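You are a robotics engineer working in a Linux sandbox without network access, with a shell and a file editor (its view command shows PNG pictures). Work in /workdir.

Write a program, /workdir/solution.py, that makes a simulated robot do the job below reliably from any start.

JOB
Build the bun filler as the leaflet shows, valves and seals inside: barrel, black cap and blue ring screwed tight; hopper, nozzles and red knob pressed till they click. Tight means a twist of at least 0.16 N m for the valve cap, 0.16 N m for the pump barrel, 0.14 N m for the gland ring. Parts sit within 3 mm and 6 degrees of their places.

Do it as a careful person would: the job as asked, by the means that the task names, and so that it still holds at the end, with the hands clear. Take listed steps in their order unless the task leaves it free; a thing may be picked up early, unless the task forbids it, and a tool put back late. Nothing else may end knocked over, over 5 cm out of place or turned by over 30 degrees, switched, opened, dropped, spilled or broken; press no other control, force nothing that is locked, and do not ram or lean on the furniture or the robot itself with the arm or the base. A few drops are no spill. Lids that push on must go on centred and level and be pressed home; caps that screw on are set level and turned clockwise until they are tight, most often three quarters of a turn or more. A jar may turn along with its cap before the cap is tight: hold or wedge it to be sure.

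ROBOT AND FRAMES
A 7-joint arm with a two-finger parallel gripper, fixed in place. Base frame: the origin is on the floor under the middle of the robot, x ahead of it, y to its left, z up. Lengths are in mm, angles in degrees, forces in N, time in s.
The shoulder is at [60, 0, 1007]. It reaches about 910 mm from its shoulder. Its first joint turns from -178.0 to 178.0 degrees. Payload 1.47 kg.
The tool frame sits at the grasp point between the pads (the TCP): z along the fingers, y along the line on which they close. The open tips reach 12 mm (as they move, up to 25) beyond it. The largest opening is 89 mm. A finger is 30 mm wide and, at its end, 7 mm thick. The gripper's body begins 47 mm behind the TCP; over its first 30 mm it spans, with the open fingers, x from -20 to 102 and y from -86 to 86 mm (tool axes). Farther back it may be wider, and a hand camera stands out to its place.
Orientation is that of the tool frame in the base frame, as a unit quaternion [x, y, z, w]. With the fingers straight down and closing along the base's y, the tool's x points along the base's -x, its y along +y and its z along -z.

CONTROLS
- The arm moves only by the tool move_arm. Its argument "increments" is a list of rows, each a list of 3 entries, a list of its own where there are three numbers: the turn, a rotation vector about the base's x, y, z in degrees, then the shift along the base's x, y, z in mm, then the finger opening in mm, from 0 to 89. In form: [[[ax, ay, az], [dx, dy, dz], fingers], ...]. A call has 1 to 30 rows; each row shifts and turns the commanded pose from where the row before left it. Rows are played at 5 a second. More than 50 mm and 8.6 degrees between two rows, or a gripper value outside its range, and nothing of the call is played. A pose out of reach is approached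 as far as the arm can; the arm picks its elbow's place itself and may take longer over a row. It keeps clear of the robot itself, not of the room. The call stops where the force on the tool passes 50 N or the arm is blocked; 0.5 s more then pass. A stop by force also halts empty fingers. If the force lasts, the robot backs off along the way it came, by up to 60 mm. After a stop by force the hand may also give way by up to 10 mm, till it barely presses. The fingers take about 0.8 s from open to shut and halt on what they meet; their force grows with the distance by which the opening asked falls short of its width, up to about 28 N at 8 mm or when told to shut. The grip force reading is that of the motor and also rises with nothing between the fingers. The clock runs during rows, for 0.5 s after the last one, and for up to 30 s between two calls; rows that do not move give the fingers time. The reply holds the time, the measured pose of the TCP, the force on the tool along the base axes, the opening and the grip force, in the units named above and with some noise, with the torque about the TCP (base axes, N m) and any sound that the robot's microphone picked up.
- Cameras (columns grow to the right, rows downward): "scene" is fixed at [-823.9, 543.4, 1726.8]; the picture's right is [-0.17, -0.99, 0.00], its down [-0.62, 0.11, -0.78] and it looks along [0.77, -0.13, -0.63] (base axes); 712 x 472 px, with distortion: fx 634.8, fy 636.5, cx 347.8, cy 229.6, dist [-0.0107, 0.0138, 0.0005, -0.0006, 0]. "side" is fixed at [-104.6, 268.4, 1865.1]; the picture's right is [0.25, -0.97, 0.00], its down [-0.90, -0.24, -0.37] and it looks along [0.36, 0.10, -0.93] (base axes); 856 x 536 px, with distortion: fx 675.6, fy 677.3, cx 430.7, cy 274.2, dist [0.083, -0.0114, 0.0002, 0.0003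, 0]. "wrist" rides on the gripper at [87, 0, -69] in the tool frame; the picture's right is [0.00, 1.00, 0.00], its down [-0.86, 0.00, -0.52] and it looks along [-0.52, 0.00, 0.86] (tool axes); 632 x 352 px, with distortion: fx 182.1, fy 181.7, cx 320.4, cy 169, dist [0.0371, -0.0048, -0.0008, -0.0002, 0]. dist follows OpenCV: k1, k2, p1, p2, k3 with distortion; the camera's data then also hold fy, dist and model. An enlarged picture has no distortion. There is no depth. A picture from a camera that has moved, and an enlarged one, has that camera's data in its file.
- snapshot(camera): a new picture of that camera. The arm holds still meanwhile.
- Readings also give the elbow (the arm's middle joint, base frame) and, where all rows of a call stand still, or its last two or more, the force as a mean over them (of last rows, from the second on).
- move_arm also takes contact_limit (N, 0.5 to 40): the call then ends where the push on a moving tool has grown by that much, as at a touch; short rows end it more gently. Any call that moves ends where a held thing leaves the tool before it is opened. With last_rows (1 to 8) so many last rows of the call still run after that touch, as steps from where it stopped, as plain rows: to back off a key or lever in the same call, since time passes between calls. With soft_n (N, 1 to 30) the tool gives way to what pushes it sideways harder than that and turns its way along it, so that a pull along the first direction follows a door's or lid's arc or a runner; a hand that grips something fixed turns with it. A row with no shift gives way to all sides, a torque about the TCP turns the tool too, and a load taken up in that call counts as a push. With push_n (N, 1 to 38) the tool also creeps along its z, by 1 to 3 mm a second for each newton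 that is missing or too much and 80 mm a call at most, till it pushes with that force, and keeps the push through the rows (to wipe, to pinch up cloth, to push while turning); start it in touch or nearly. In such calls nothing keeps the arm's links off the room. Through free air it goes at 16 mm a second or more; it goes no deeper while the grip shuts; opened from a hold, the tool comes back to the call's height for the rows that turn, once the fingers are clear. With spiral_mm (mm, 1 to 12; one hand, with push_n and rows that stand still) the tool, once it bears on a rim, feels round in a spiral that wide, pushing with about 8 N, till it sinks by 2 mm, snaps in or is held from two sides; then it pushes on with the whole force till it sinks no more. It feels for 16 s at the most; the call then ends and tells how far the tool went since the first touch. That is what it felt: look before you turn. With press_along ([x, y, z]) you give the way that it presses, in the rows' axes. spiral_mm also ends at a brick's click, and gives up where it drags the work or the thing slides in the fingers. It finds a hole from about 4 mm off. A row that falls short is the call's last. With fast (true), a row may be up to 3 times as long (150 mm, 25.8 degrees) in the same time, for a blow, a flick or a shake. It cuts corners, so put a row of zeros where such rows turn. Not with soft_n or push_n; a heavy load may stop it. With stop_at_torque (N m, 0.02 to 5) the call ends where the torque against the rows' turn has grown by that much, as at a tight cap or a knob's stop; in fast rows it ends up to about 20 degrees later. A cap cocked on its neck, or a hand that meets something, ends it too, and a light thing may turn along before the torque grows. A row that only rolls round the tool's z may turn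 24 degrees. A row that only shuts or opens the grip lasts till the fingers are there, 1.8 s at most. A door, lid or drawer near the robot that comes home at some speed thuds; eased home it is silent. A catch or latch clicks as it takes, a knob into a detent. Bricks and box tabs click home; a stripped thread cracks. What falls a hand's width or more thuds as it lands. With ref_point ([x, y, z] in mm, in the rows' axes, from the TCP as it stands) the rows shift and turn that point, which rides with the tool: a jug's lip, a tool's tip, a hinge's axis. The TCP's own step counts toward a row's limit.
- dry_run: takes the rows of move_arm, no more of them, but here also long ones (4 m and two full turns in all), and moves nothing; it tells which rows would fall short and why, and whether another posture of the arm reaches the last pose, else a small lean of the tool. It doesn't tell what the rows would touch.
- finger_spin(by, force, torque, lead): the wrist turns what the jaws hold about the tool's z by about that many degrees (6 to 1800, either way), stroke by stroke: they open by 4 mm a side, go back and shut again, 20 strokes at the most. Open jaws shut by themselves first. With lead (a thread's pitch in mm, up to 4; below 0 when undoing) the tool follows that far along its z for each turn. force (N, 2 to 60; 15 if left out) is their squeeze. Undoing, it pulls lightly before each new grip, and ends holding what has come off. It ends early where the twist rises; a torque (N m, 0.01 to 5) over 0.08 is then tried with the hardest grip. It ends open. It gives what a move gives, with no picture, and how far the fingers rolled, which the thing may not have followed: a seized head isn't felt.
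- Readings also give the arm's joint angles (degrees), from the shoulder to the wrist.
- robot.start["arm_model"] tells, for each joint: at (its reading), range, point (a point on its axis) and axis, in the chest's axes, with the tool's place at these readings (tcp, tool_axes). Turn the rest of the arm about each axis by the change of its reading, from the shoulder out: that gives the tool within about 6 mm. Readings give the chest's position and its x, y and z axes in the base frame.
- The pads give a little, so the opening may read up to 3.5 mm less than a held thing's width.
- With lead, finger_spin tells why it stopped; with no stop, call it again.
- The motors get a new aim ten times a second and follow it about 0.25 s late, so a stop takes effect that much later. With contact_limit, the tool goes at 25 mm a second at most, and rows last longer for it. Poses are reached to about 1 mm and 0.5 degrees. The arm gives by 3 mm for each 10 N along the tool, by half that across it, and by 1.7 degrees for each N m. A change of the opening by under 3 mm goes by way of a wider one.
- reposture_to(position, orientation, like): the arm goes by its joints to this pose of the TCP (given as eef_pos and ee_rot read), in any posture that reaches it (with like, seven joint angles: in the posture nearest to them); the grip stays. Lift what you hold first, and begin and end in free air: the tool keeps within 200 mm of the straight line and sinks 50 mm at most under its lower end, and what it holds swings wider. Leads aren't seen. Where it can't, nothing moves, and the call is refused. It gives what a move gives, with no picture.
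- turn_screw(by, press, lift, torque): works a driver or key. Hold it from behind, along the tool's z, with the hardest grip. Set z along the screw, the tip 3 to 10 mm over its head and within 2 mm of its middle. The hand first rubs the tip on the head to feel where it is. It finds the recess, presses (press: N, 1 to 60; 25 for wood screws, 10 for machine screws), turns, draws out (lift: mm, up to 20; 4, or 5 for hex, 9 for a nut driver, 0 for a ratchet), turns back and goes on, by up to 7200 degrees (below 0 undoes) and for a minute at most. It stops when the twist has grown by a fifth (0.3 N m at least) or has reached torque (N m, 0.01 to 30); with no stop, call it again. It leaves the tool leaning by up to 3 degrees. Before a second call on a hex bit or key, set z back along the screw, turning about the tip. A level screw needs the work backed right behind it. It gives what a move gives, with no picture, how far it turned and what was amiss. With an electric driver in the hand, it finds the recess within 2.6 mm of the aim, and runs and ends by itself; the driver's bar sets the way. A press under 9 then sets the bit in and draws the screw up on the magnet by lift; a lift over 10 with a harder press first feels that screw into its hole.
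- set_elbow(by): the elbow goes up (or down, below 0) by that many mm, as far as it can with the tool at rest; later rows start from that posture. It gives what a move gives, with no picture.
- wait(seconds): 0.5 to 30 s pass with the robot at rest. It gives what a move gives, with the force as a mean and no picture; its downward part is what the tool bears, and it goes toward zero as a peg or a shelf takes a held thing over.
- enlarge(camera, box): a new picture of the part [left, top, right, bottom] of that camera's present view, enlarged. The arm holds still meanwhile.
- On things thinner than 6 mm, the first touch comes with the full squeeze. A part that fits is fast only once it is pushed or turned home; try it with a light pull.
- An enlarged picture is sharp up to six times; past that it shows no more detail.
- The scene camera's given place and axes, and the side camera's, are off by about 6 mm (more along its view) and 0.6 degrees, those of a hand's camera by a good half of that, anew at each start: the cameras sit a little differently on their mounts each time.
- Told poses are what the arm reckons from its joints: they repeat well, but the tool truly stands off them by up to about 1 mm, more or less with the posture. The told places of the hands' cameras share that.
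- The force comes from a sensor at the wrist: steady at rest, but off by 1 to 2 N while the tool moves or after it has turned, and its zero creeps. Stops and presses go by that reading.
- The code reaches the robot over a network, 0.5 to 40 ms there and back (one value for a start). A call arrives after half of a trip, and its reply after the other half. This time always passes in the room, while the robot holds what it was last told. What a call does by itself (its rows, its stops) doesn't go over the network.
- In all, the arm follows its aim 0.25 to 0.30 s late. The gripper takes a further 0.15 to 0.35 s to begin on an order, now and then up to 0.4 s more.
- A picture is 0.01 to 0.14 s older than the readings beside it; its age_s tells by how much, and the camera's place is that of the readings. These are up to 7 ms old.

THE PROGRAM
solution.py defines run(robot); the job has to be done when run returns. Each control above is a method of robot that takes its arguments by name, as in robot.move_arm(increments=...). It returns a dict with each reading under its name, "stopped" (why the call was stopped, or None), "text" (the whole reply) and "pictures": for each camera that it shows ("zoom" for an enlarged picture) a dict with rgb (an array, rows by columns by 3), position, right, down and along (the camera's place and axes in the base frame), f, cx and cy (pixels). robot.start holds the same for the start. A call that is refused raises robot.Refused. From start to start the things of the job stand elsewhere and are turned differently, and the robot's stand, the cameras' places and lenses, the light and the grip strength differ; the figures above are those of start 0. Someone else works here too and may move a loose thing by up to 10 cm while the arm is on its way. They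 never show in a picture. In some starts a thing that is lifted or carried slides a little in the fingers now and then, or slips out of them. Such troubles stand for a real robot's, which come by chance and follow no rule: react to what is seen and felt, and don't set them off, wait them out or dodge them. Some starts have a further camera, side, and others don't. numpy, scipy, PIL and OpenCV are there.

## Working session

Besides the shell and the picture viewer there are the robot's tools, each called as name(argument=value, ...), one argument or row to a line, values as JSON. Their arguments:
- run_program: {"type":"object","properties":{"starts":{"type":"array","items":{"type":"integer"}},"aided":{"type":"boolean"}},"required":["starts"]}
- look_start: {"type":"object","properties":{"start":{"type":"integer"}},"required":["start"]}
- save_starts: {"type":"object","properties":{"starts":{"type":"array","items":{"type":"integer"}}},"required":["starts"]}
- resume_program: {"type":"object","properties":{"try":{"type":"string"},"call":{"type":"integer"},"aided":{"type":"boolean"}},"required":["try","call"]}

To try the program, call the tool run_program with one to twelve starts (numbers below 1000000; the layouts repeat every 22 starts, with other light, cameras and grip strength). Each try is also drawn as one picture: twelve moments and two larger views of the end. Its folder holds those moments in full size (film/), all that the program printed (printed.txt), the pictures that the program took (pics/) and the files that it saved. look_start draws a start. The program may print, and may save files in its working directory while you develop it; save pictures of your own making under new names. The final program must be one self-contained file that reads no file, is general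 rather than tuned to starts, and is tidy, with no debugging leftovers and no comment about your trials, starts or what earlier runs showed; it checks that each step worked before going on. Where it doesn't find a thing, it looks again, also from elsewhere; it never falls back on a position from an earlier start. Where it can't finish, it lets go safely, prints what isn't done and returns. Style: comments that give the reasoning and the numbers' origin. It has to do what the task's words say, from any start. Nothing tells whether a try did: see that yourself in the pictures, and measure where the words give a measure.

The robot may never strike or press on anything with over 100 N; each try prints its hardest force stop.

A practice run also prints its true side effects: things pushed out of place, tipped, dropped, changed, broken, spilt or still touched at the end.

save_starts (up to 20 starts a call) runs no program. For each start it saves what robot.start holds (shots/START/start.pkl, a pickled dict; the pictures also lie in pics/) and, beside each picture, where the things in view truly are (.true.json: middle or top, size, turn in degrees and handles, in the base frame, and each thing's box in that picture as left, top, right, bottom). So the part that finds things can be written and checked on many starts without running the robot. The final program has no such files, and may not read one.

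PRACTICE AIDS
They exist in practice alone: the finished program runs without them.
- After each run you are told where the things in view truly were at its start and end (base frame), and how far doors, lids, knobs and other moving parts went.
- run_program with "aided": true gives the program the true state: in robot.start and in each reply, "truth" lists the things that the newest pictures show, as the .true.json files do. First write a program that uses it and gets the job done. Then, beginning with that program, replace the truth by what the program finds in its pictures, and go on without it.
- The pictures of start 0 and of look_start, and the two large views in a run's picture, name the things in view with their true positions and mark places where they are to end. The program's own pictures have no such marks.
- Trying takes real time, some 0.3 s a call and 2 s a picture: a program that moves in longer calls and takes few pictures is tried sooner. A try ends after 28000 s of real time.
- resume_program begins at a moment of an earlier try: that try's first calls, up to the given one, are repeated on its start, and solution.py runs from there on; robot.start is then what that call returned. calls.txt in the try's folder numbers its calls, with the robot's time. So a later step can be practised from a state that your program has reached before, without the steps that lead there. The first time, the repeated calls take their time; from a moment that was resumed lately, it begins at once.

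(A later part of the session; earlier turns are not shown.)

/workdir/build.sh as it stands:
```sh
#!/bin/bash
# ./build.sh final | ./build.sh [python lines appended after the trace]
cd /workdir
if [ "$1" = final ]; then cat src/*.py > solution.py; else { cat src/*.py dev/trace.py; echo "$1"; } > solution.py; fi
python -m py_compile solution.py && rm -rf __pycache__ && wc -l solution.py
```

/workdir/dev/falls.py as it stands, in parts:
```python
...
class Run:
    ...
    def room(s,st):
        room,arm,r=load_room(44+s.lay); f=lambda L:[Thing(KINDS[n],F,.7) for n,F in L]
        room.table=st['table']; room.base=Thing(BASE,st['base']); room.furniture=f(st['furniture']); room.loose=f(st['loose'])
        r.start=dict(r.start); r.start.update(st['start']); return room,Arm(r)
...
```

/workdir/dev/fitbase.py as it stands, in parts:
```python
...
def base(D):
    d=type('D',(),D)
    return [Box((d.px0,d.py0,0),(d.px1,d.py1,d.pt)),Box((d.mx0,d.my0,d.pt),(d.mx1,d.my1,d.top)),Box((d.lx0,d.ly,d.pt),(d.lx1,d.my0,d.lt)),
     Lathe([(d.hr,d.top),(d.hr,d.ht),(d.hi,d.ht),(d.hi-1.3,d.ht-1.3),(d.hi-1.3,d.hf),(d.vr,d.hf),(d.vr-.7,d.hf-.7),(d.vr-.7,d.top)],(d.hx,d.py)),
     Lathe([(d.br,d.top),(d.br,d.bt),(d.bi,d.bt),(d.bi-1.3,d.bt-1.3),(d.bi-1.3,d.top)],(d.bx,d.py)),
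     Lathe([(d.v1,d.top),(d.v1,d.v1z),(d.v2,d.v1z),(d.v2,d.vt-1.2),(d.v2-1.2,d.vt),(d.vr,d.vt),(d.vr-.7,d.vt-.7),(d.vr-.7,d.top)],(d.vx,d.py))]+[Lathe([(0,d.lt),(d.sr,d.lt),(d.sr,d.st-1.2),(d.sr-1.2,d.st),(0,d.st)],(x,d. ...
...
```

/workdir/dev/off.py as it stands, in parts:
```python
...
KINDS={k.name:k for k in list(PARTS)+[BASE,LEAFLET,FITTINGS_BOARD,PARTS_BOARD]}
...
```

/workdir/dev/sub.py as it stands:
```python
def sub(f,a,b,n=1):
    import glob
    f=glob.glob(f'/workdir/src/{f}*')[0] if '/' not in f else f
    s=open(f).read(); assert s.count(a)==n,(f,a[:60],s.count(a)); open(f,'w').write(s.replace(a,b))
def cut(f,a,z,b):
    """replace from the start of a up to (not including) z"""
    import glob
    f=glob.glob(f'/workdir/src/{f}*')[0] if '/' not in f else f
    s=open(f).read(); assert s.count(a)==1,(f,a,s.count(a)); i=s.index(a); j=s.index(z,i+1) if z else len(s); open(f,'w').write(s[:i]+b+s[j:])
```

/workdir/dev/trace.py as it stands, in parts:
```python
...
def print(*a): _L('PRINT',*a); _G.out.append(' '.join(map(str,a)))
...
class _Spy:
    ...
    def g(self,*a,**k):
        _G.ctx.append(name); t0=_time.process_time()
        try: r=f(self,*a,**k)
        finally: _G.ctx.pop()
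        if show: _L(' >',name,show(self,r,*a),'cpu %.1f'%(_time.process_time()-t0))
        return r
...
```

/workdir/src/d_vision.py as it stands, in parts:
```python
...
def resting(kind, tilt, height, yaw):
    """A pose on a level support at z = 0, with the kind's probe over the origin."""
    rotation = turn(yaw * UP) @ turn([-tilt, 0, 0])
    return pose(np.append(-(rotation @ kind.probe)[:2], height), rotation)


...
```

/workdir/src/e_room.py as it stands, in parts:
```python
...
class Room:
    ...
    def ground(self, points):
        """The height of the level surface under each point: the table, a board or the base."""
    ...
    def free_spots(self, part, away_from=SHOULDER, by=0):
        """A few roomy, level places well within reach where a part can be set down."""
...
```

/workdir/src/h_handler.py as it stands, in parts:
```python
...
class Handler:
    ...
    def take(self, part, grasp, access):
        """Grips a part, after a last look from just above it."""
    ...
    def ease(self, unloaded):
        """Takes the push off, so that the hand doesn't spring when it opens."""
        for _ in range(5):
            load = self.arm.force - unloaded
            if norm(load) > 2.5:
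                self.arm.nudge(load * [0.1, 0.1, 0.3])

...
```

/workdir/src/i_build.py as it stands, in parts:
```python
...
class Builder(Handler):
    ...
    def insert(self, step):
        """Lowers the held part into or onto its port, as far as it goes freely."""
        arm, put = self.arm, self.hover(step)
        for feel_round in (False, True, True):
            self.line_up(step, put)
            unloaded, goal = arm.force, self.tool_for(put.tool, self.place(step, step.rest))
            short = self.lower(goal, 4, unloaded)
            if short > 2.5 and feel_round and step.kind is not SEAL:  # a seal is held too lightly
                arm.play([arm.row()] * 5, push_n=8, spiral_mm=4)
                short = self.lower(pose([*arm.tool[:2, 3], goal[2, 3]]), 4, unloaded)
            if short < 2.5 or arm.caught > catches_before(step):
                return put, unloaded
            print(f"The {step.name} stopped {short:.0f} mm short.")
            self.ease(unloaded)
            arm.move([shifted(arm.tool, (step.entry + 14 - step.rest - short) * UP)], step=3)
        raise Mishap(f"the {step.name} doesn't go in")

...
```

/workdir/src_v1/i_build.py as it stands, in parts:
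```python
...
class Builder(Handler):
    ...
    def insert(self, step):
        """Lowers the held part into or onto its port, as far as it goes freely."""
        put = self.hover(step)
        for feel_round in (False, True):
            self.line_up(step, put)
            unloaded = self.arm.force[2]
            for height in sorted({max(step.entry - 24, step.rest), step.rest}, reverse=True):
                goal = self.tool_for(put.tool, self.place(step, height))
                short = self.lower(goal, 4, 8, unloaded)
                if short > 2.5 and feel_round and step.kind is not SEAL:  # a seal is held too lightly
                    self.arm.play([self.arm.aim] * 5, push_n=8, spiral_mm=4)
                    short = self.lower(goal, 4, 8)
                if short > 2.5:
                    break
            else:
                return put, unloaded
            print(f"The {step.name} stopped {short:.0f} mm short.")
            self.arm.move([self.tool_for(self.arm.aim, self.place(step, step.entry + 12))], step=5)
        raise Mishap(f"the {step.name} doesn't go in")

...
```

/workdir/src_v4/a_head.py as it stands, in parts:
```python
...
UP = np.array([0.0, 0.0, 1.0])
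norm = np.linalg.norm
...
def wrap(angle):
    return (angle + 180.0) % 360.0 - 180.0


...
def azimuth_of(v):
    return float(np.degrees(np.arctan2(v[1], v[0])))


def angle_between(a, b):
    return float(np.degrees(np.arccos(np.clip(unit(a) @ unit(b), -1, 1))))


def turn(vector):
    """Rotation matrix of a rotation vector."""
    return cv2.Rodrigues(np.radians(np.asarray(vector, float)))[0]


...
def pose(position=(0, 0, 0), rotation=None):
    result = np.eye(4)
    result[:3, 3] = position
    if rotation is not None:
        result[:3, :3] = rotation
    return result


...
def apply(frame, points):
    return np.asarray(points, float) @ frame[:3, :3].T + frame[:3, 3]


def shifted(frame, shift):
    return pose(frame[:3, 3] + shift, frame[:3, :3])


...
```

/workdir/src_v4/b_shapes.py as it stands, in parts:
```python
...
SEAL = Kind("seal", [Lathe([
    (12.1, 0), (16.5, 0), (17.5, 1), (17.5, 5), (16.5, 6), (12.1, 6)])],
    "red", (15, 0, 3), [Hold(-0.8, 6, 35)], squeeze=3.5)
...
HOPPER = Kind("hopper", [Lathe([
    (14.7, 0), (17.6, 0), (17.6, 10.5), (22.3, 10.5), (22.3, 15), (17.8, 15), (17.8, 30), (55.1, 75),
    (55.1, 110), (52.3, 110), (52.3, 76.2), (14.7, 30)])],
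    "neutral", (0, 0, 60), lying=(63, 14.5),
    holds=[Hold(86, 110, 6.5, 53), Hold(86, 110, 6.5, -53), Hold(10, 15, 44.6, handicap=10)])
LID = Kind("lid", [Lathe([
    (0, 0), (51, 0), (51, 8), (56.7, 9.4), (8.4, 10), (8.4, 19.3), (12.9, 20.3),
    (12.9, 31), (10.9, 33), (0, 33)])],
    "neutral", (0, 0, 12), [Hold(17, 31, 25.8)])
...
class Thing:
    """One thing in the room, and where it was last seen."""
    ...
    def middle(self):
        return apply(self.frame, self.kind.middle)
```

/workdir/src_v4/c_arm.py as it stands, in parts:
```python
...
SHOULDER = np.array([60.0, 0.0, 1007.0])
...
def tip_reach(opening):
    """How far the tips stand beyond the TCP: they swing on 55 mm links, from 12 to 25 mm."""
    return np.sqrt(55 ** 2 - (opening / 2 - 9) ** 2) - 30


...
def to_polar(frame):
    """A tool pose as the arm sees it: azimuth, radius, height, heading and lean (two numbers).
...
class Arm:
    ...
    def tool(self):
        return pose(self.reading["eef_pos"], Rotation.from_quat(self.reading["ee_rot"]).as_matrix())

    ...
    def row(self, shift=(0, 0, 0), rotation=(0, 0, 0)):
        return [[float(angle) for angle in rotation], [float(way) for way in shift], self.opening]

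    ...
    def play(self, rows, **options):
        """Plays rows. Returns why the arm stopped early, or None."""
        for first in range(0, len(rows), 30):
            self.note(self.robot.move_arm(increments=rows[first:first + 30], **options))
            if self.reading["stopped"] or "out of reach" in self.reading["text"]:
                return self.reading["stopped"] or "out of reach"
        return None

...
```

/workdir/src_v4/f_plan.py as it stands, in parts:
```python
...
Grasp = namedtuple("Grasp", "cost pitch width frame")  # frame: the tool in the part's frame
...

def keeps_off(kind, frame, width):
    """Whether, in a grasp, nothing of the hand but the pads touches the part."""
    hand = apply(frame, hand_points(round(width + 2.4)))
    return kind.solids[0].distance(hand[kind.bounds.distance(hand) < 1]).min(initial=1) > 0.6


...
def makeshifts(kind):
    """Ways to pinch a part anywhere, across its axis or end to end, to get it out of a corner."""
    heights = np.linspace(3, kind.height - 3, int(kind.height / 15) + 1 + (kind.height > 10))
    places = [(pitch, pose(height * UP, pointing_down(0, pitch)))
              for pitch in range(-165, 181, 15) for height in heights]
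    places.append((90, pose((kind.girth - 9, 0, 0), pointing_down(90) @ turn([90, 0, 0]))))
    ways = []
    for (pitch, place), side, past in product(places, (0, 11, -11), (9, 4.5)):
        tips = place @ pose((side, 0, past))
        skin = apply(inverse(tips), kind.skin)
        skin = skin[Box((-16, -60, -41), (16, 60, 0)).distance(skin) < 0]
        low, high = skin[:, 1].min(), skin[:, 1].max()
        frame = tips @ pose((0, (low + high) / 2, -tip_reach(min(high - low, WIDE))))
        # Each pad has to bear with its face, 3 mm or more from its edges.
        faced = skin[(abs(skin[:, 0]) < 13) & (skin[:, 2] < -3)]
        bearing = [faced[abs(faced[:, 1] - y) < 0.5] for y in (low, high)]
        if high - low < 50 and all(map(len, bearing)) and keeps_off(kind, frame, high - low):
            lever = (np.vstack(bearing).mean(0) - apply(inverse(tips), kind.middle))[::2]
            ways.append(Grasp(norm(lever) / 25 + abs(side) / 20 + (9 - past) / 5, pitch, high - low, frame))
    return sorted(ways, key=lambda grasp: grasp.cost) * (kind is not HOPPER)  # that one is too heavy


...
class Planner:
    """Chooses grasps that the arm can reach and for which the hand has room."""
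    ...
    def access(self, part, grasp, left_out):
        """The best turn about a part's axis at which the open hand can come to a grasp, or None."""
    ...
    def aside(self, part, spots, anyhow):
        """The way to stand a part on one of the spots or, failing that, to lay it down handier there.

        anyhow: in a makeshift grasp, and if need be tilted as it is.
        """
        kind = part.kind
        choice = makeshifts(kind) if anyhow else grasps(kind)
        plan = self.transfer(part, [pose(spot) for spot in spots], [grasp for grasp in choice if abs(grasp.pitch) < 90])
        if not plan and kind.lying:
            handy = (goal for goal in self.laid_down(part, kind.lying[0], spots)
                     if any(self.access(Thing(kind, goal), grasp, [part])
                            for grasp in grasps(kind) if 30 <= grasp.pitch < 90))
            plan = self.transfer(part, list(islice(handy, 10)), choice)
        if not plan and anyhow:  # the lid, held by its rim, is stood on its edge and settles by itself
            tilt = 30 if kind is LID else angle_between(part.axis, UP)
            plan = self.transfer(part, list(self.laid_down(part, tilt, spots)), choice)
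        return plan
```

```bash
cd /workdir && cat > /tmp/e.py <<'EOF'
exec(open('/workdir/dev/sub.py').read())
sub('f_','''

def keeps_off(''','''# Mouth down, it is taken by its foot; there the fingertips bear on the flange and prop it.
BY_THE_FOOT = Grasp(0, 180, 35.2, pose((9 - tip_reach(35.2)) * UP))

# Upside down, these two are too wide to be turned all the way. They are stood on their rims at
# this tilt, at least 15 degrees past the balance, and sink down the rest as the hand leaves.
TIPPED = {LID: 30, HOPPER: 113}


def keeps_off(''')
sub('f_','''    heights = np.linspace(3, kind.height - 3''','''    if kind is HOPPER:  # too heavy for that
        return [BY_THE_FOOT]
    heights = np.linspace(3, kind.height - 3''')
sub('f_',''' * (kind is not HOPPER)  # that one is too heavy''','')
sub('f_','''        if not plan and anyhow:  # the lid, held by its rim, is stood on its edge and settles by itself
            tilt = 30 if kind is LID else angle_between(part.axis, UP)
''','''        if not plan and anyhow:
            tilt = TIPPED.get(kind, angle_between(part.axis, UP))
''')
EOF
python /tmp/e.py; cat > /tmp/t.py <<'EOF'
__name__='x'; exec(open('/workdir/dev/falls.py').read())
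R=Run('024_start122'); room,arm=R.room(R.ST[9]); room.base.kind=KINDS['base9']
h=[t for t in room.loose if t.kind is HOPPER][0]; pl=Planner(arm,room)
for xy in ((385,602),(200,420),(60,690),(500,350),(330,680)):
    h.frame=pose((*xy,110+room.ground(np.array([[*xy,0]]))[0]),turn([179.8,0,0])); t0=time.time()
    p=pl.aside(h,room.free_spots(h),True)
    print(xy,p and (to_polar(p.take.tool).round(),to_polar(p.put.tool).round(),p.put.opening,p.put.part.middle.round(),wrap(azimuth_of(p.put.part.axis)-azimuth_of(p.put.part.middle-SHOULDER)),p.put.tool[2,:3].round(2)),time.time()-t0)
EOF
python /tmp/t.py; tail -4 runs/024_start122/calls.txt
```

```text
(385, 602) (array([ 62., 684., 865.,   0.,  -0.,   0.]), array([ 67., 654., 840., -86., -67.,  -5.]), 51, array([376., 581., 812.]), -80.39251329758335, array([ 0.92,  0.  , -0.39])) 2.1169540882110596
(200, 420) (array([ 72., 443., 865.,   0.,  -0.,   0.]), array([ 67., 654., 840., -86., -67.,  -5.]), 51, array([376., 581., 812.]), -80.39251329758335, array([ 0.92,  0.  , -0.39])) 0.9875226020812988
(60, 690) (array([ 90., 690., 873.,   0.,  -0.,   0.]), array([ 67., 654., 840., -86., -67.,  -5.]), 51, array([376., 581., 812.]), -80.39251329758335, array([ 0.92,  0.  , -0.39])) 0.8235480785369873
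(500, 350) (array([ 39., 562., 871.,   0.,  -0.,   0.]), array([ 46., 617., 840., -86., -67.,  -4.]), 51, array([536., 403., 812.]), -80.41616303965142, array([ 0.92,  0.  , -0.39])) 1.304764747619629
(330, 680) None 0.7417392730712891
654 1061.8 s enlarge
655 1064.7 s dry_run
656 1066.6 s move_arm
657 1068.2 s move_arm
```

```bash
cd /workdir && ./build.sh "MAXREAL=3000; RESUME=('024_start122',9); LAST=11"
```

```text
2163 solution.py
```

resume_program(
  try="024_start122",
  call=657,
  aided=true,
)

```text
start 122: the program ran to its end; ended at 1307 s after 215 calls; force stops 0; side effects: none; picture: runs/025_start122/film.png
truly, at the start (base frame, mm): bun filler base middle [381.0, 385.0, 776.0], turned 140.0 degrees; poppet valve middle [694.0, 117.0, 766.0], turned -80.0 degrees; sealing ring middle [71.0, 560.0, 758.0], turned -41.0 degrees; poppet valve middle [340.0, 260.0, 758.0], turned -114.0 degrees; sealing ring middle [131.0, 507.0, 758.0], turned -41.0 degrees; pump piston middle [666.0, 235.0, 810.0], turned -45.0 degrees; hopper lid middle [216.0, 623.0, 764.0], turned -23.0 degrees; filling nozzle middle [716.0, 150.0, 785.0], turned 125.0 degrees; filling nozzle middle [600.0, 303.0, 785.0], turned 55.0 degrees; valve cap middle [625.0, 120.0, 763.0], turned 1.0 degrees; pump barrel middle [581.0, 440.0, 760.0], turned 4.0 degrees; gland ring middle [681.0, -21.0, 748.0], turned 129.0 degrees; plunger knob middle [515.0, 70.0, 757.0], turned 102.0 degrees; custard hopper middle [58.0, 774.0, 780.0], turned 119.0 degrees; grey fittings board middle [602.0, 185.0, 749.0], turned -45.0 degrees; bun filler leaflet middle [655.0, 584.0, 873.0], turned -46.0 degrees
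truly, at the end (base frame, mm): bun filler base middle [380.0, 385.0, 776.0], turned 140.0 degrees; poppet valve middle [304.0, 428.0, 796.0], turned -40.0 degrees; sealing ring middle [353.0, 385.0, 781.0], turned -111.0 degrees; poppet valve middle [420.0, 330.0, 796.0], turned -114.0 degrees; sealing ring middle [419.0, 329.0, 799.0], turned -124.0 degrees; pump piston middle [353.0, 385.0, 846.0], turned -10.0 degrees; hopper lid middle [419.0, 329.0, 921.0], turned -56.0 degrees; filling nozzle middle [716.0, 150.0, 785.0], turned 125.0 degrees; filling nozzle middle [600.0, 303.0, 785.0], turned 55.0 degrees; valve cap middle [304.0, 427.0, 807.0], turned 50.0 degrees; pump barrel middle [354.0, 385.0, 829.0], turned -143.0 degrees; gland ring middle [354.0, 385.0, 872.0], turned -171.0 degrees; plunger knob middle [353.0, 385.0, 913.0], turned -74.0 degrees; custard hopper middle [420.0, 329.0, 857.0], turned -1.0 degrees; grey fittings board middle [602.0, 185.0, 749.0], turned -45.0 degrees
1 lines; The hopper isn't where it was; looking for it.
```

```bash
cd /workdir; ./Q 025_start122 | head -40; n=$(grep -m1 "aside p180" runs/025_start122/log.txt | awk '{print $1}'); ./L 025 $n $((n+22)) | cut -c1-150
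```

```text
619 ==== STEP 9 hopper
627 fit#0 inspect hopper score 0.08 foot [82,737,747.4] tilt 57.6 ERR [-331.3,173.6,-17.7] true tilt 180
627 fit#1 inspect hopper score 0.13 foot [97,741.9,743.3] tilt 61.6 ERR [-322.5,175.6,-25.2] true tilt 180
627 fit#2 inspect hopper score 0.22 foot [95.9,741.3,742.8] tilt 61.5 ERR [-323.5,175,-25.5] true tilt 180
627 > find_parts ('hopper',[]) cpu 1.8
627 PRINT The hopper isn't where it was; looking for it.
633 > find_parts ('hopper',[([216,628,782],173,0.4)]) cpu 4.8
641 fit#3 inspect hopper score 0.20 foot [218.6,631.3,831] tilt 172.9 ERR [-170.6,25.2,-18.2] true tilt 180
641 fit#4 inspect hopper score 0.24 foot [223.6,627.9,835.9] tilt 174.7 ERR [-166.2,25,-13.5] true tilt 180
641 > find_parts ('hopper',[([217,626,781],177,0.31)]) cpu 2.7
704 > find_parts ('hopper',[([385,602,794],180,0.62)]) cpu 11.2
712 fit#5 inspect hopper score 0.58 foot [385.2,602,849.3] tilt 179.8 ERR [-0.2,1.3,-0.3] true tilt 180
712 > to_seat None cpu 1
712 > aside None cpu 0.7
712 > aside p180 w35 tilt 113 g[-0,-0,-15.3] c0 take [62,684,865,-0,0,0] o51 c0 put [67,654,840,-86,-67,-5] o51 c0.8 cpu 0.8
740 fit#10 inspect hopper score 0.07 foot [329.5,601.4,829.9] tilt 109.1 ERR [43.6,1.9,28.3] true tilt 68
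740 fit#11 inspect hopper score 0.10 foot [330.7,609.8,839.1] tilt 116.5 ERR [35.2,-0.9,31] true tilt 68
740 > find_parts ('hopper',[([334,581,785],68,0.67)]) cpu 0.4
740 fit#12 inspect hopper score 0.65 foot [302.4,621.3,764] tilt 68.2 ERR [-0.2,0.8,0.8] true tilt 68
740 > to_seat p0 w6 tilt 0 g[0,-53,110.7] c0 take [59,671,805,70,64,-24] o22 c0.9 put [36,490,909,6,0,0] o22 c0.1 cpu 2.6
770 . move_a 1 [455.2,290.4,911.4] F [4.1,-0.7,0.6] w 6.4 27.9 !! heard: snap
785 fit#19 inspect hopper score 0.74 foot [418.9,329.7,801.7] tilt 0.2 ERR [-0.2,1.2,0.1] true tilt 0
785 DONE 9 [0.6,0.3,0.2]
785 ==== STEP 10 lid
793 fit#20 inspect lid score 0.80 foot [215.5,623.7,748.5] tilt 0.3 ERR [0.3,1.2,1.4] true tilt 0
793 > to_seat p0 w26 tilt 0 g[0,0,41.9] c0 take [76,643,790,-0,0,0] o42 c0 put [43,487,942,0,0,0] o42 c0.1 cpu 0.5
833 fit#27 inspect lid score 0.75 foot [418.6,329.8,904.2] tilt 0.9 ERR [0.5,1.4,0.1] true tilt 0
833 DONE 10 [0.2,0.8,0.9]
712   fit#5 inspect hopper pics [31,33] score 0.58 moved [0.0,-0.0,0.6] foot [385.2,602.0,849.3] tilt 179.8 ERR [-0.2,1.3,-0.3] true tilt 180
712  > to_seat None cpu 1.0
712  > aside None
712  > aside p180 w35 tilt 113 g[-0.0,-0.0,-15.3] c0.0 take [62.0,684.0,865.0,-0.0,0.0,0.0] o51 c0.0 put [67.0,654.0,840.0,-86.0,-67.0,-5.0] o51 c0.8
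714 m 5 [385.0,602.1,910.2] F [0.1,-0.3,-1.6] w 50.9 0.0
715 m 2 cont=6 [385.6,601.6,909.4] F [-0.1,0.0,0.0] w 50.9 0.1
716   fit#6 take hopper pics [35] score 0.59 moved [0.3,-0.1,-0.2] foot [385.5,601.9,849.1] tilt 179.8 ERR [0.1,1.3,-0.5] true tilt 180
717 m 12 cont=6 [385.9,601.9,863.9] F [-0.3,0.0,-0.4] w 50.9 0.0
718 m 1 [385.7,602.0,864.0] F [-0.2,0.1,-0.3] w 50.9 0.1
719 m 2 [385.6,601.9,865.0] F [1.0,-0.1,0.0] w 35.5 27.9
720 m 6 cont=10 [385.1,602.5,890.3] F [0.1,0.1,-2.5] w 35.5 27.8
722 m 18 [315.1,602.6,999.6] F [-0.5,0.7,0.3] w 35.5 28.0
723 m 28 cont=6 [315.1,602.4,875.0] F [0.2,0.1,-2.9] w 35.5 27.5
724   fit#7 check_hold hopper pics [36] score 0.24 moved [-0.7,0.2,-1.5] foot [328.5,597.6,869.4] tilt 114.9 ERR [3.3,-0.3,5.7] true tilt 122
724   fit#8 check_hold hopper pics [36] score 0.37 moved [-1.3,0.4,-7.4] foot [329.7,596.9,867.3] tilt 119.4 ERR [2.7,-0.2,-0.3] true tilt 122
724   fit#9 check_hold hopper pics [36] score 0.55 moved [0.8,-0.4,-0.4] foot [329.4,596.8,869.1] tilt 121.8 ERR [1.3,0.2,-0.5] true tilt 122
724  > check_hold in hand [0.9,0.0,1.6] axis [-9.3,-0.1,-0.7]
725 m 10 cont=6 [311.6,603.4,840.9] F [-0.3,-0.2,-2.3] w 35.5 27.4
726 m 1 [311.5,603.5,839.9] F [0.0,0.0,-2.3] w 35.5 28.2
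727 m 1 [312.4,602.7,839.1] F [-0.7,-0.4,-1.7] w 35.5 28.3
728 m 1 [311.5,604.1,837.5] F [-0.4,-0.2,-1.9] w 35.5 27.8
729 m 1 [311.9,602.8,837.6] F [-1.1,0.0,-0.8] w 35.5 28.0
730 m 1 [311.5,603.2,837.1] F [-1.6,-0.3,1.2] w 35.5 28.3
730  > lower short 3.2 off [-0.5,-0.1]
731 m 2 [311.7,603.3,836.0] F [-0.9,-0.3,0.8] w 51.2 0.4
732 m 7 [270.5,617.5,846.7] F [-0.3,-0.4,0.5] w 51.2 0.1
734 m 18 [266.1,601.8,986.2] F [0.6,-0.6,-2.6] w 51.2 0.0
```

```bash
cd /workdir && ./L 024_start119 140 163 | cut -c1-140; echo; ./L 024_start129 143 166 | cut -c1-140; echo; ./L 024_start123 655 672 | cut -c1-140
```

```text
140 m 11 cont=6 [612.7,-26.1,789.5] F [0.0,0.1,0.1] w 27.5 0.0
141 m 2 [612.7,-26.2,789.5] F [0.0,0.2,0.0] w 11.9 27.5
142 m 6 cont=10 [612.8,-26.0,814.9] F [0.1,-0.1,-0.4] w 11.9 27.6
144 m 14 [477.4,348.2,950.2] F [0.0,-0.1,-0.2] w 11.9 28.3
145   fit#20 check_hold valve pics [42] score 0.60 moved [-0.5,-0.5,-0.1] foot [476.8,347.5,900.0] tilt 1.0 
145  > check_hold in hand [-0.4,0.2,0.1] axis [0.6,-0.4,-0.0]
146   fit#21 hover base pics [43] score 0.60 moved [0.0,-0.1,0.0] foot [404.7,397.3,739.6] tilt 0.0 
147 m 20 cont=6 [477.4,348.0,865.9] F [0.1,0.2,0.1] w 11.9 27.6
148   fit#22 check_hold valve pics [44] score 0.57 moved [-0.1,-0.1,-0.1] foot [477.2,348.1,815.4] tilt 0.3 
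148  > check_hold in hand [-0.6,0.2,0.3] axis [0.7,-0.6,-0.0]
148   fit#23 line_up base pics [44] score 0.53 moved [0.1,0.4,0.0] foot [404.8,397.6,739.6] tilt 0.0 
149 m 4 cont=6 [477.6,348.2,860.3] F [-0.1,0.0,0.1] w 11.9 28.1
150 m 1 [477.7,348.3,858.4] F [-0.1,0.0,-0.2] w 11.9 27.9
151 m 1 [477.6,349.2,857.1] F [0.0,-0.2,-0.1] w 11.9 28.2
152 m 1 [477.7,348.2,855.0] F [-0.1,0.1,-0.1] w 11.9 27.8
153 m 1 [478.0,348.3,852.6] F [0.0,0.2,-0.2] w 11.9 27.6
154 m 1 [477.8,348.4,850.7] F [0.0,-0.2,-0.1] w 11.9 27.7
155 m 1 [478.0,348.5,848.8] F [-0.8,-0.3,0.8] w 11.9 28.0
156 m 1 [477.7,348.5,848.4] F [-1.9,-1.2,3.0] w 11.9 27.8
157 m 1 [477.3,348.5,847.9] F [-2.8,-2.0,4.8] w 11.9 28.1
157  > lower short 19.6 off [-0.5,0.0]
157 PRINT The outlet valve stopped 20 mm short.
158 m 1 [477.2,348.3,846.0] F [-0.2,-0.3,-0.2] w 11.9 27.6
159 m 7 [477.7,348.4,864.6] F [-0.1,-0.1,-0.3] w 11.9 27.3
160 m 3 cont=6 [477.6,348.4,865.1] F [0.0,0.1,-0.1] w 11.9 28.1
161   fit#24 check_hold valve pics [45] score 0.58 moved [-0.0,-0.0,-0.0] foot [477.9,348.6,814.7] tilt 0.4 
161  > check_hold in hand [-0.7,0.3,0.3] axis [0.7,-0.7,-0.0]
161   fit#25 line_up base pics [45] score 0.54 moved [0.2,0.2,0.0] foot [405.0,397.8,739.6] tilt 0.0 
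162 m 4 cont=6 [478.2,348.5,861.3] F [-0.1,0.0,0.0] w 11.9 28.2
163 m 1 [478.0,348.7,859.0] F [0.2,-0.1,0.1] w 11.9 28.2

143 m 1 [516.3,176.3,798.4] F [0.0,-0.1,-0.1] w 27.6 0.1
144 m 2 [516.1,176.4,799.8] F [0.2,-0.6,0.1] w 11.5 27.4
145 m 6 cont=10 [516.8,176.7,824.2] F [0.3,0.6,-0.5] w 11.5 27.7
147 m 8 [539.0,343.6,951.1] F [0.0,0.5,-0.1] w 11.5 27.9
148   fit#19 check_hold valve pics [42] score 0.63 moved [-0.6,-0.1,-0.1] foot [538.8,344.0,900.3] tilt 0.3 
148  > check_hold in hand [-0.3,-0.3,1.2] axis [0.6,0.0,-0.0]
149   fit#20 hover base pics [43] score 0.53 moved [0.3,0.0,0.0] foot [469.1,395.4,740.9] tilt 0.0 
150 m 19 cont=6 [539.2,343.0,868.3] F [-0.5,0.0,0.4] w 11.5 28.2
151   fit#21 check_hold valve pics [44] score 0.60 moved [-0.1,-0.0,-0.1] foot [538.8,343.5,817.3] tilt 0.4 
151  > check_hold in hand [-0.5,-0.4,1.3] axis [0.7,0.0,-0.0]
151   fit#22 line_up base pics [44] score 0.49 moved [0.0,0.2,0.0] foot [469.2,395.6,740.9] tilt 0.0 
152 m 4 cont=6 [539.4,343.1,863.9] F [0.0,0.0,-0.6] w 11.5 28.2
153 m 1 [539.6,343.3,861.3] F [0.1,-0.1,-0.3] w 11.5 27.9
154 m 1 [539.6,343.6,859.5] F [0.2,-0.3,-0.5] w 11.5 27.6
155 m 1 [540.0,343.6,857.1] F [0.0,-0.3,-0.1] w 11.5 28.0
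156 m 1 [539.9,343.6,855.1] F [0.4,0.2,-0.5] w 11.5 27.5
157 m 1 [539.6,342.8,852.8] F [0.1,0.0,-0.2] w 11.5 27.9
158 m 1 [539.9,343.1,851.1] F [0.0,0.1,-0.3] w 11.5 27.8
159 m 1 [539.8,342.9,850.4] F [-0.8,-0.9,0.9] w 11.5 28.2
160 m 1 [540.0,343.3,850.2] F [-2.6,-2.7,5.0] w 11.5 28.5
160  > lower short 19.6 off [0.2,0.1]
160 PRINT The outlet valve stopped 20 mm short.
161 m 1 [539.8,342.9,848.8] F [-0.5,-0.5,-0.3] w 11.5 28.3
162 m 7 [539.8,342.9,867.8] F [0.3,0.0,-0.5] w 11.5 28.0
163 m 2 cont=6 [539.4,343.8,867.5] F [-0.5,-0.1,0.0] w 11.5 27.2
164   fit#23 check_hold valve pics [45] score 0.59 moved [-0.2,-0.2,-0.0] foot [538.5,343.8,816.4] tilt 1.2 
164  > check_hold in hand [-1.0,-0.4,1.3] axis [1.5,-0.0,0.0]
164   fit#24 line_up base pics [45] score 0.48 moved [0.0,0.2,0.0] foot [469.2,395.8,740.9] tilt 0.0 
165 m 4 cont=6 [540.2,343.0,862.8] F [0.3,0.1,-0.2] w 11.5 27.4
166 m 1 [539.8,343.1,860.7] F [0.1,0.1,-0.1] w 11.5 27.5

655   fit#96 check_hold lid pics [161] score 0.77 moved [-0.0,-0.0,-0.1] foot [353.3,403.7,960.0] tilt 0.8 
655  > check_hold in hand [-0.6,0.0,1.1] axis [0.8,-0.0,-0.0]
656   fit#97 hover base pics [162] score 0.64 moved [0.1,-0.4,0.0] foot [407.6,446.3,740.5] tilt 0.0 
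657 m 9 cont=6 [354.5,404.0,969.0] F [0.0,0.0,-0.6] w 25.8 28.6
658   fit#98 check_hold lid pics [163] score 0.78 moved [-0.0,-0.0,-0.0] foot [354.2,404.1,926.3] tilt 0.2 
658  > check_hold in hand [-0.7,-0.0,1.1] axis [0.7,-0.0,-0.0]
658   fit#99 line_up base pics [163] score 0.53 moved [-0.2,0.0,0.0] foot [407.4,446.3,740.5] tilt 0.0 
659 m 4 cont=6 [354.4,403.5,965.0] F [0.2,0.1,-0.8] w 25.8 28.0
660 m 1 [354.8,403.5,962.7] F [0.1,0.0,-0.7] w 25.8 28.3
661 m 1 [354.5,403.5,961.3] F [-0.1,0.1,-0.7] w 25.8 27.5
662 m 1 [354.6,403.6,958.5] F [-0.1,0.1,-0.7] w 25.8 28.1
663 m 1 [353.6,404.6,957.0] F [0.1,0.0,-0.7] w 25.8 28.1
664 m 1 [355.1,403.4,955.5] F [0.3,0.6,-0.1] w 25.8 28.1
665 m 1 [354.4,404.0,952.9] F [1.7,0.8,-0.9] w 25.8 27.5
666 m 1 [354.4,404.0,950.6] F [0.9,0.7,-0.4] w 25.8 28.0
667 m 1 [354.3,403.8,949.4] F [0.6,0.5,-0.7] w 25.8 27.9
667  > lower short -0.1 off [-0.0,0.1]
668 m 1 [354.3,403.8,949.3] F [0.4,0.0,-0.2] w 25.8 28.1
669 m 1 [354.4,403.9,949.0] F [1.6,1.3,1.2] w 25.8 28.0
670 m 1 [354.5,403.9,948.6] F [0.5,0.2,3.6] w 25.8 27.9 !! heard: pop
671 m 1 [354.6,404.0,948.7] F [0.5,-1.5,6.9] w 25.8 27.7 !! heard: snap
672 m 1 [354.6,404.0,948.7] F [0.1,-2.3,8.4] w 25.8 27.7
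672  > lower short 7.2 off [0.3,0.2]
```

```bash
cd /workdir && cat > /tmp/e.py <<'EOF'
exec(open('/workdir/dev/sub.py').read())
sub('i_','''            if short > 2.5 and feel_round and step.kind is not SEAL:  # a seal is held too lightly
                arm.play([arm.row()] * 5, push_n=8, spiral_mm=4)
''','''            if short > 2.5:
                self.ease(unloaded)  # on a chamfer, giving way to its push leads in
                if feel_round and step.kind is not SEAL:  # a seal is held too lightly
                    arm.play([arm.row()] * 5, push_n=8, spiral_mm=4)
''')
EOF
python /tmp/e.py; cat dev/test_fallplan.py
```

```text
__name__='x'; exec(open('/workdir/dev/falls.py').read())
def show(p): return f'p{p.grasp.pitch}'
for r in sys.argv[1:]:
    r,*only=r.split('.'); R=Run('021_start'+r); L=pickle.load(open(f'/workdir/dev/fallen{r}.pkl','rb')); out=[]
    for j,(n,F,sc) in enumerate(L):
        kind=KINDS[n]; room,arm=R.room(R.ST[0]); part=Thing(kind,F)
        if only and str(j) not in only: continue
        if sc<.52 or min(norm(t.middle-part.middle) for t in room.loose if t.kind is kind)<4: continue
        if kind is SEAL and part.axis[2]<0: part.frame=part.frame@turned_about(kind.middle,turn([0,180,0]))
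        i=max(i for i,s in enumerate(STEPS) if s.kind is kind); step=STEPS[i]; room.base.kind=KINDS[f'base{i}']
        room.loose=[part]+[t for t in room.loose if t.kind in [s.kind for s in STEPS[i+1:]]]; room.bed(part); pl=Planner(arm,room)
        part.frame=shifted(part.frame,max(0,740-apply(part.frame,kind.skin)[:,2].min())*UP)
        seated=Thing(kind,room.base.frame@pose((*step.port,step.rest if step.fixing=='drop' else step.seat-3)))
        o=f'{j}{n.split()[-1]}{angle_between(part.axis,UP):.0f}@{part.middle[2]-740:.0f}r{to_polar(part.frame)[1]:.0f}:'
        for k in range(5):
            p=pl.to_seat(part,seated,step.fixing)
            if p: o+=show(p); break
            for ah,(t,sp) in product((False,True),pl.hindrances(part,seated,step.fixing)):
                t0=time.time(); p=pl.aside(t,sp,ah)
                if p: o+=('' if t is part else t.kind.name)+f'M(w{p.grasp.width:.0f} c{p.grasp.cost:.1f} {time.time()-t0:.0f}s)'*ah+show(p)+'>'; t.frame=p.put.part.frame; break
            else: o+='STUCK'; break
        else: o+='LOOP'
        if k or 'STUCK' in o: out.append(o)
    print(r,' '.join(out),flush=True)
```

```bash
cd /workdir; (timeout 560 python dev/test_fallplan.py 46 49 51 52 > /tmp/f1.txt 2>&1 & timeout 560 python dev/test_fallplan.py 53 58 60 61 > /tmp/f2.txt 2>&1; wait); cat /tmp/f1.txt /tmp/f2.txt
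```

```text
46 3knob110@46r583:p90>p-30 6barrel93@54r538:p90>p60>p0 7piston124@37r507:p110>p-30>p0 8valve94@7r628:p60>p0 9valve94@7r414:p-40>p0 11nozzle94@21r506:M(w9 c1.1 6s)p-45>p0
49 0hopper58@44r588:p50>p0 1lid152@21r450:STUCK 2ring165@42r619:M(w44 c0.8 78s)p-105>p-40>p0 6barrel86@24r537:p-30>p0 8valve94@7r686:p110>p68>p0 9valve94@7r823:p60>p0 11nozzle97@7r611:M(w20 c2.3 132s)p-120>p60>p0
53 3knob177@12r582:M(w32 c1.2 73s)p-120>p-30 6barrel93@28r570:p90>p-30>p0 7piston95@10r681:STUCK 8valve94@7r635:M(w15 c2.0 28s)p105>p60>p0 10cap90@16r618:M(w33 c0.3 48s)p-90>p60>p0 12nozzle97@7r440:p110>p-30
```

```bash
cd /workdir && grep -H "PRINT.*\(left the tool\|slipped out\)" runs/0{16,18,19,20,21,23,24}*/log.txt | sed -E 's/runs.([0-9]+_start[0-9]+).log.txt: *([0-9]+) +([0-9.]+) PRINT (At the [a-z ]+|trouble).*(row [0-9]+|slipped).*/\1 call \2 t=\3 \4 \5/' | cut -c1-100; echo; for b in 016 018 019 020 023 024; do ./S $b 99 | grep -o "start[0-9]*\|[0-9]* slid [^ ]*\|[a-z]* has been moved" | tr '\n' ' '; echo; done
```

```text
016_start11 call 1065 t=1618.9 At the first nozzle row 7
018_start13 call 247 t=315.4 At the second nozzle row 3
018_start13 call 266 t=372.3 At the second nozzle row 3
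018_start13 call 282 t=427.2 At the second nozzle row 3
018_start13 call 297 t=482.1 At the second nozzle slipped
018_start13 call 329 t=552.0 At the second nozzle slipped
018_start13 call 364 t=625.4 At the second nozzle slipped
018_start13 call 416 t=753.5 At the second nozzle slipped
runs/018_start13/log.txt: 452  826.5 PRINT The hand isn't clear: the arm stopped on its way (stopped
019_start79 call 284 t=422.8 At the barrel seal slipped
020_start67 call 384 t=646.3 At the piston row 12
020_start67 call 760 t=1143.8 At the first nozzle row 7
020_start68 call 293 t=421.3 At the barrel seal row 12
020_start69 call 269 t=427.8 At the hopper seal slipped
020_start69 call 290 t=456.7 At the hopper seal slipped
020_start69 call 325 t=507.9 At the hopper seal slipped
020_start80 call 94 t=139.8 At the inlet valve slipped
020_start81 call 622 t=948.5 At the lid row 10
020_start84 call 146 t=180.4 At the outlet valve row 12
023_start104 call 363 t=516.0 At the barrel row 10
023_start104 call 682 t=1040.2 At the hopper row 18
023_start94 call 1028 t=1578.5 At the first nozzle row 24
023_start94 call 1077 t=1691.2 At the first nozzle row 7
024_start110 call 335 t=493.3 At the barrel row 9
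024_start114 call 334 t=481.4 At the barrel row 8
024_start123 call 570 t=901.7 At the hopper row 8

start0 start1 start11 996 slid [3.1,-1.5,12.0] 1003 slid [6.2,-1,14.9] start12 336 slid [-0.4,-0.7,11.9] start3 start4 start6 ring has been moved start8 411 slid [21.5,0.6,0.7] 414 slid [43.7,1.1,-5.1] 446 slid [25.7,4.8,12.5] 485 slid [-0.2,3,21.9] 500 slid [-3.5,1.3,21.2] 567 slid [7,-0.3,5.6] 
start0 start12 start13 start15 start5 98 slid [-4.2,-10.7,3.5] 101 slid [-4.4,-10.9,3.5] start6 98 slid [17.6,-0.9,15.1] start7 hopper has been moved start8 
start66 ring has been moved start75 start76 cap has been moved start78 start79 start80 seal has been moved start81 seal has been moved start85 
start67 piston has been moved 433 slid [0.2,-0.3,8.2] 436 slid [0.2,-0.3,8.3] start68 start69 start70 start78 start80 start81 start84 371 slid [-1.1,0.2,22.0] 639 slid [-6.4,1,-2.0] 642 slid [-6.5,1,-2.0] 798 slid [-0.7,-0.8,16.7] 801 slid [-0.5,-1,16.6] 
start102 start104 828 slid [11.8,3,17.2] 858 slid [-1.1,1.1,5.1] 861 slid [-1.2,1,5.2] start105 start93 start94 796 slid [28.6,-2.8,26.8] start95 cap has been moved 527 slid [-11.4,0.3,7.0] start96 piston has been moved start99 389 slid [17.7,0.5,14.3] 
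start110 start111 knob has been moved start112 start113 start114 start119 start120 start122 start123 start125 knob has been moved start128 601 slid [-7.9,1.1,-3.4] 604 slid [-8.3,1.3,-3.3] start129 
```

```bash
cd /workdir && cat > /tmp/t.py <<'EOF'
__name__='x'; exec(open('/workdir/dev/falls.py').read())
G=[g for g in makeshifts(LID) if abs(g.frame[2,1])>.5]; print([(round(g.cost,1),g.frame[:3,3].round(1).tolist()) for g in G],len(makeshifts(LID)))
for run in ('024_start110','024_start111','024_start123'):
    R=Run(run); room,arm=R.room(R.ST[10]); room.base.kind=KINDS['base10']
    lid=[t for t in room.loose if t.kind is LID][0]; pl=Planner(arm,room)
    h=-apply(resting(LID,154,0,0),LID.skin)[:,2].min()
    for spot in room.free_spots(lid):
        o=''
        for a in range(0,360,15):
            # the high side toward azimuth a, counted from outward
            f=shifted(resting(LID,154,h,azimuth_of(spot-SHOULDER)+a-90),spot)
            o+='x' if pl.access(Thing(LID,f),G[0],[lid]) else '.'
        print(run,spot.round(),round(norm((spot-SHOULDER)[:2])),o)
EOF
time python /tmp/t.py
```

```text
[(np.float64(1.9), [63.5, -0.0, 4.8]), (np.float64(2.5), [63.5, 11.0, 4.8]), (np.float64(2.5), [63.5, -11.0, 4.8]), (np.float64(2.9), [68.0, -0.0, 4.8]), (np.float64(3.5), [68.0, 11.0, 4.8]), (np.float64(3.5), [68.0, -11.0, 4.8])] 104
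024_start110 [180. 620. 748.] 632 ....xxxxxxxxx...........
024_start110 [180. 440. 740.] 456 ...xxxxxxxxxx...........
024_start110 [100. 600. 748.] 601 ...xxxxxxxxxx...........
024_start110 [480. 220. 748.] 474 .....xxxxxxx....xxxxxxx.
024_start110 [560. 140. 748.] 519 .....xxxxxxxx...xxxxxxx.
024_start111 [180. 580. 748.] 592 ...xxxxxxxxxx...........
024_start111 [220. 420. 740.] 449 ...xxxxxxxxxx...........
024_start111 [580. 200. 748.] 557 .................xxxxx..
024_start123 [320. 560. 740.] 617 .....xxxxxxxx...........
024_start123 [520. 320. 748.] 560 .................xxxxx..
024_start123 [600. 240. 748.] 591 .........x..x.....xxxx..
real	0m13.704s
user	0m13.501s
sys	0m0.121s
```

```bash
cd /workdir && grep -n -A8 "def within_hull" src/a_head.py; head -30 src/a_head.py
```

```text
83:def within_hull(corners, points, margin=0.0):
84-    """Which points lie, seen from above, inside the convex hull of the corners or a margin round it."""
85-    sides = ConvexHull(corners[:, :2]).equations
86-    return np.all([points[:, :2] @ side[:2] + side[2] < margin for side in sides], 0)
87-
88-
89-class Lathe:
90-    """A solid of revolution about an upright axis, given by its section as (radius, height)."""
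91-
"""Builds the bun filler."""

import re
from collections import namedtuple
from contextlib import suppress
from functools import lru_cache
from itertools import islice, product

import cv2
import numpy as np
from scipy.spatial import ConvexHull, cKDTree
from scipy.spatial.transform import Rotation

# ----------------------------------------------------------------------------------------
# Geometry. Lengths are mm, angles degrees, poses 4 x 4 matrices.
# ----------------------------------------------------------------------------------------

UP = np.array([0.0, 0.0, 1.0])
norm = np.linalg.norm


def unit(v):
    v = np.asarray(v, float)
    return v / np.maximum(norm(v, axis=-1, keepdims=True), 1e-12)


def wrap(angle):
    return (angle + 180.0) % 360.0 - 180.0
```

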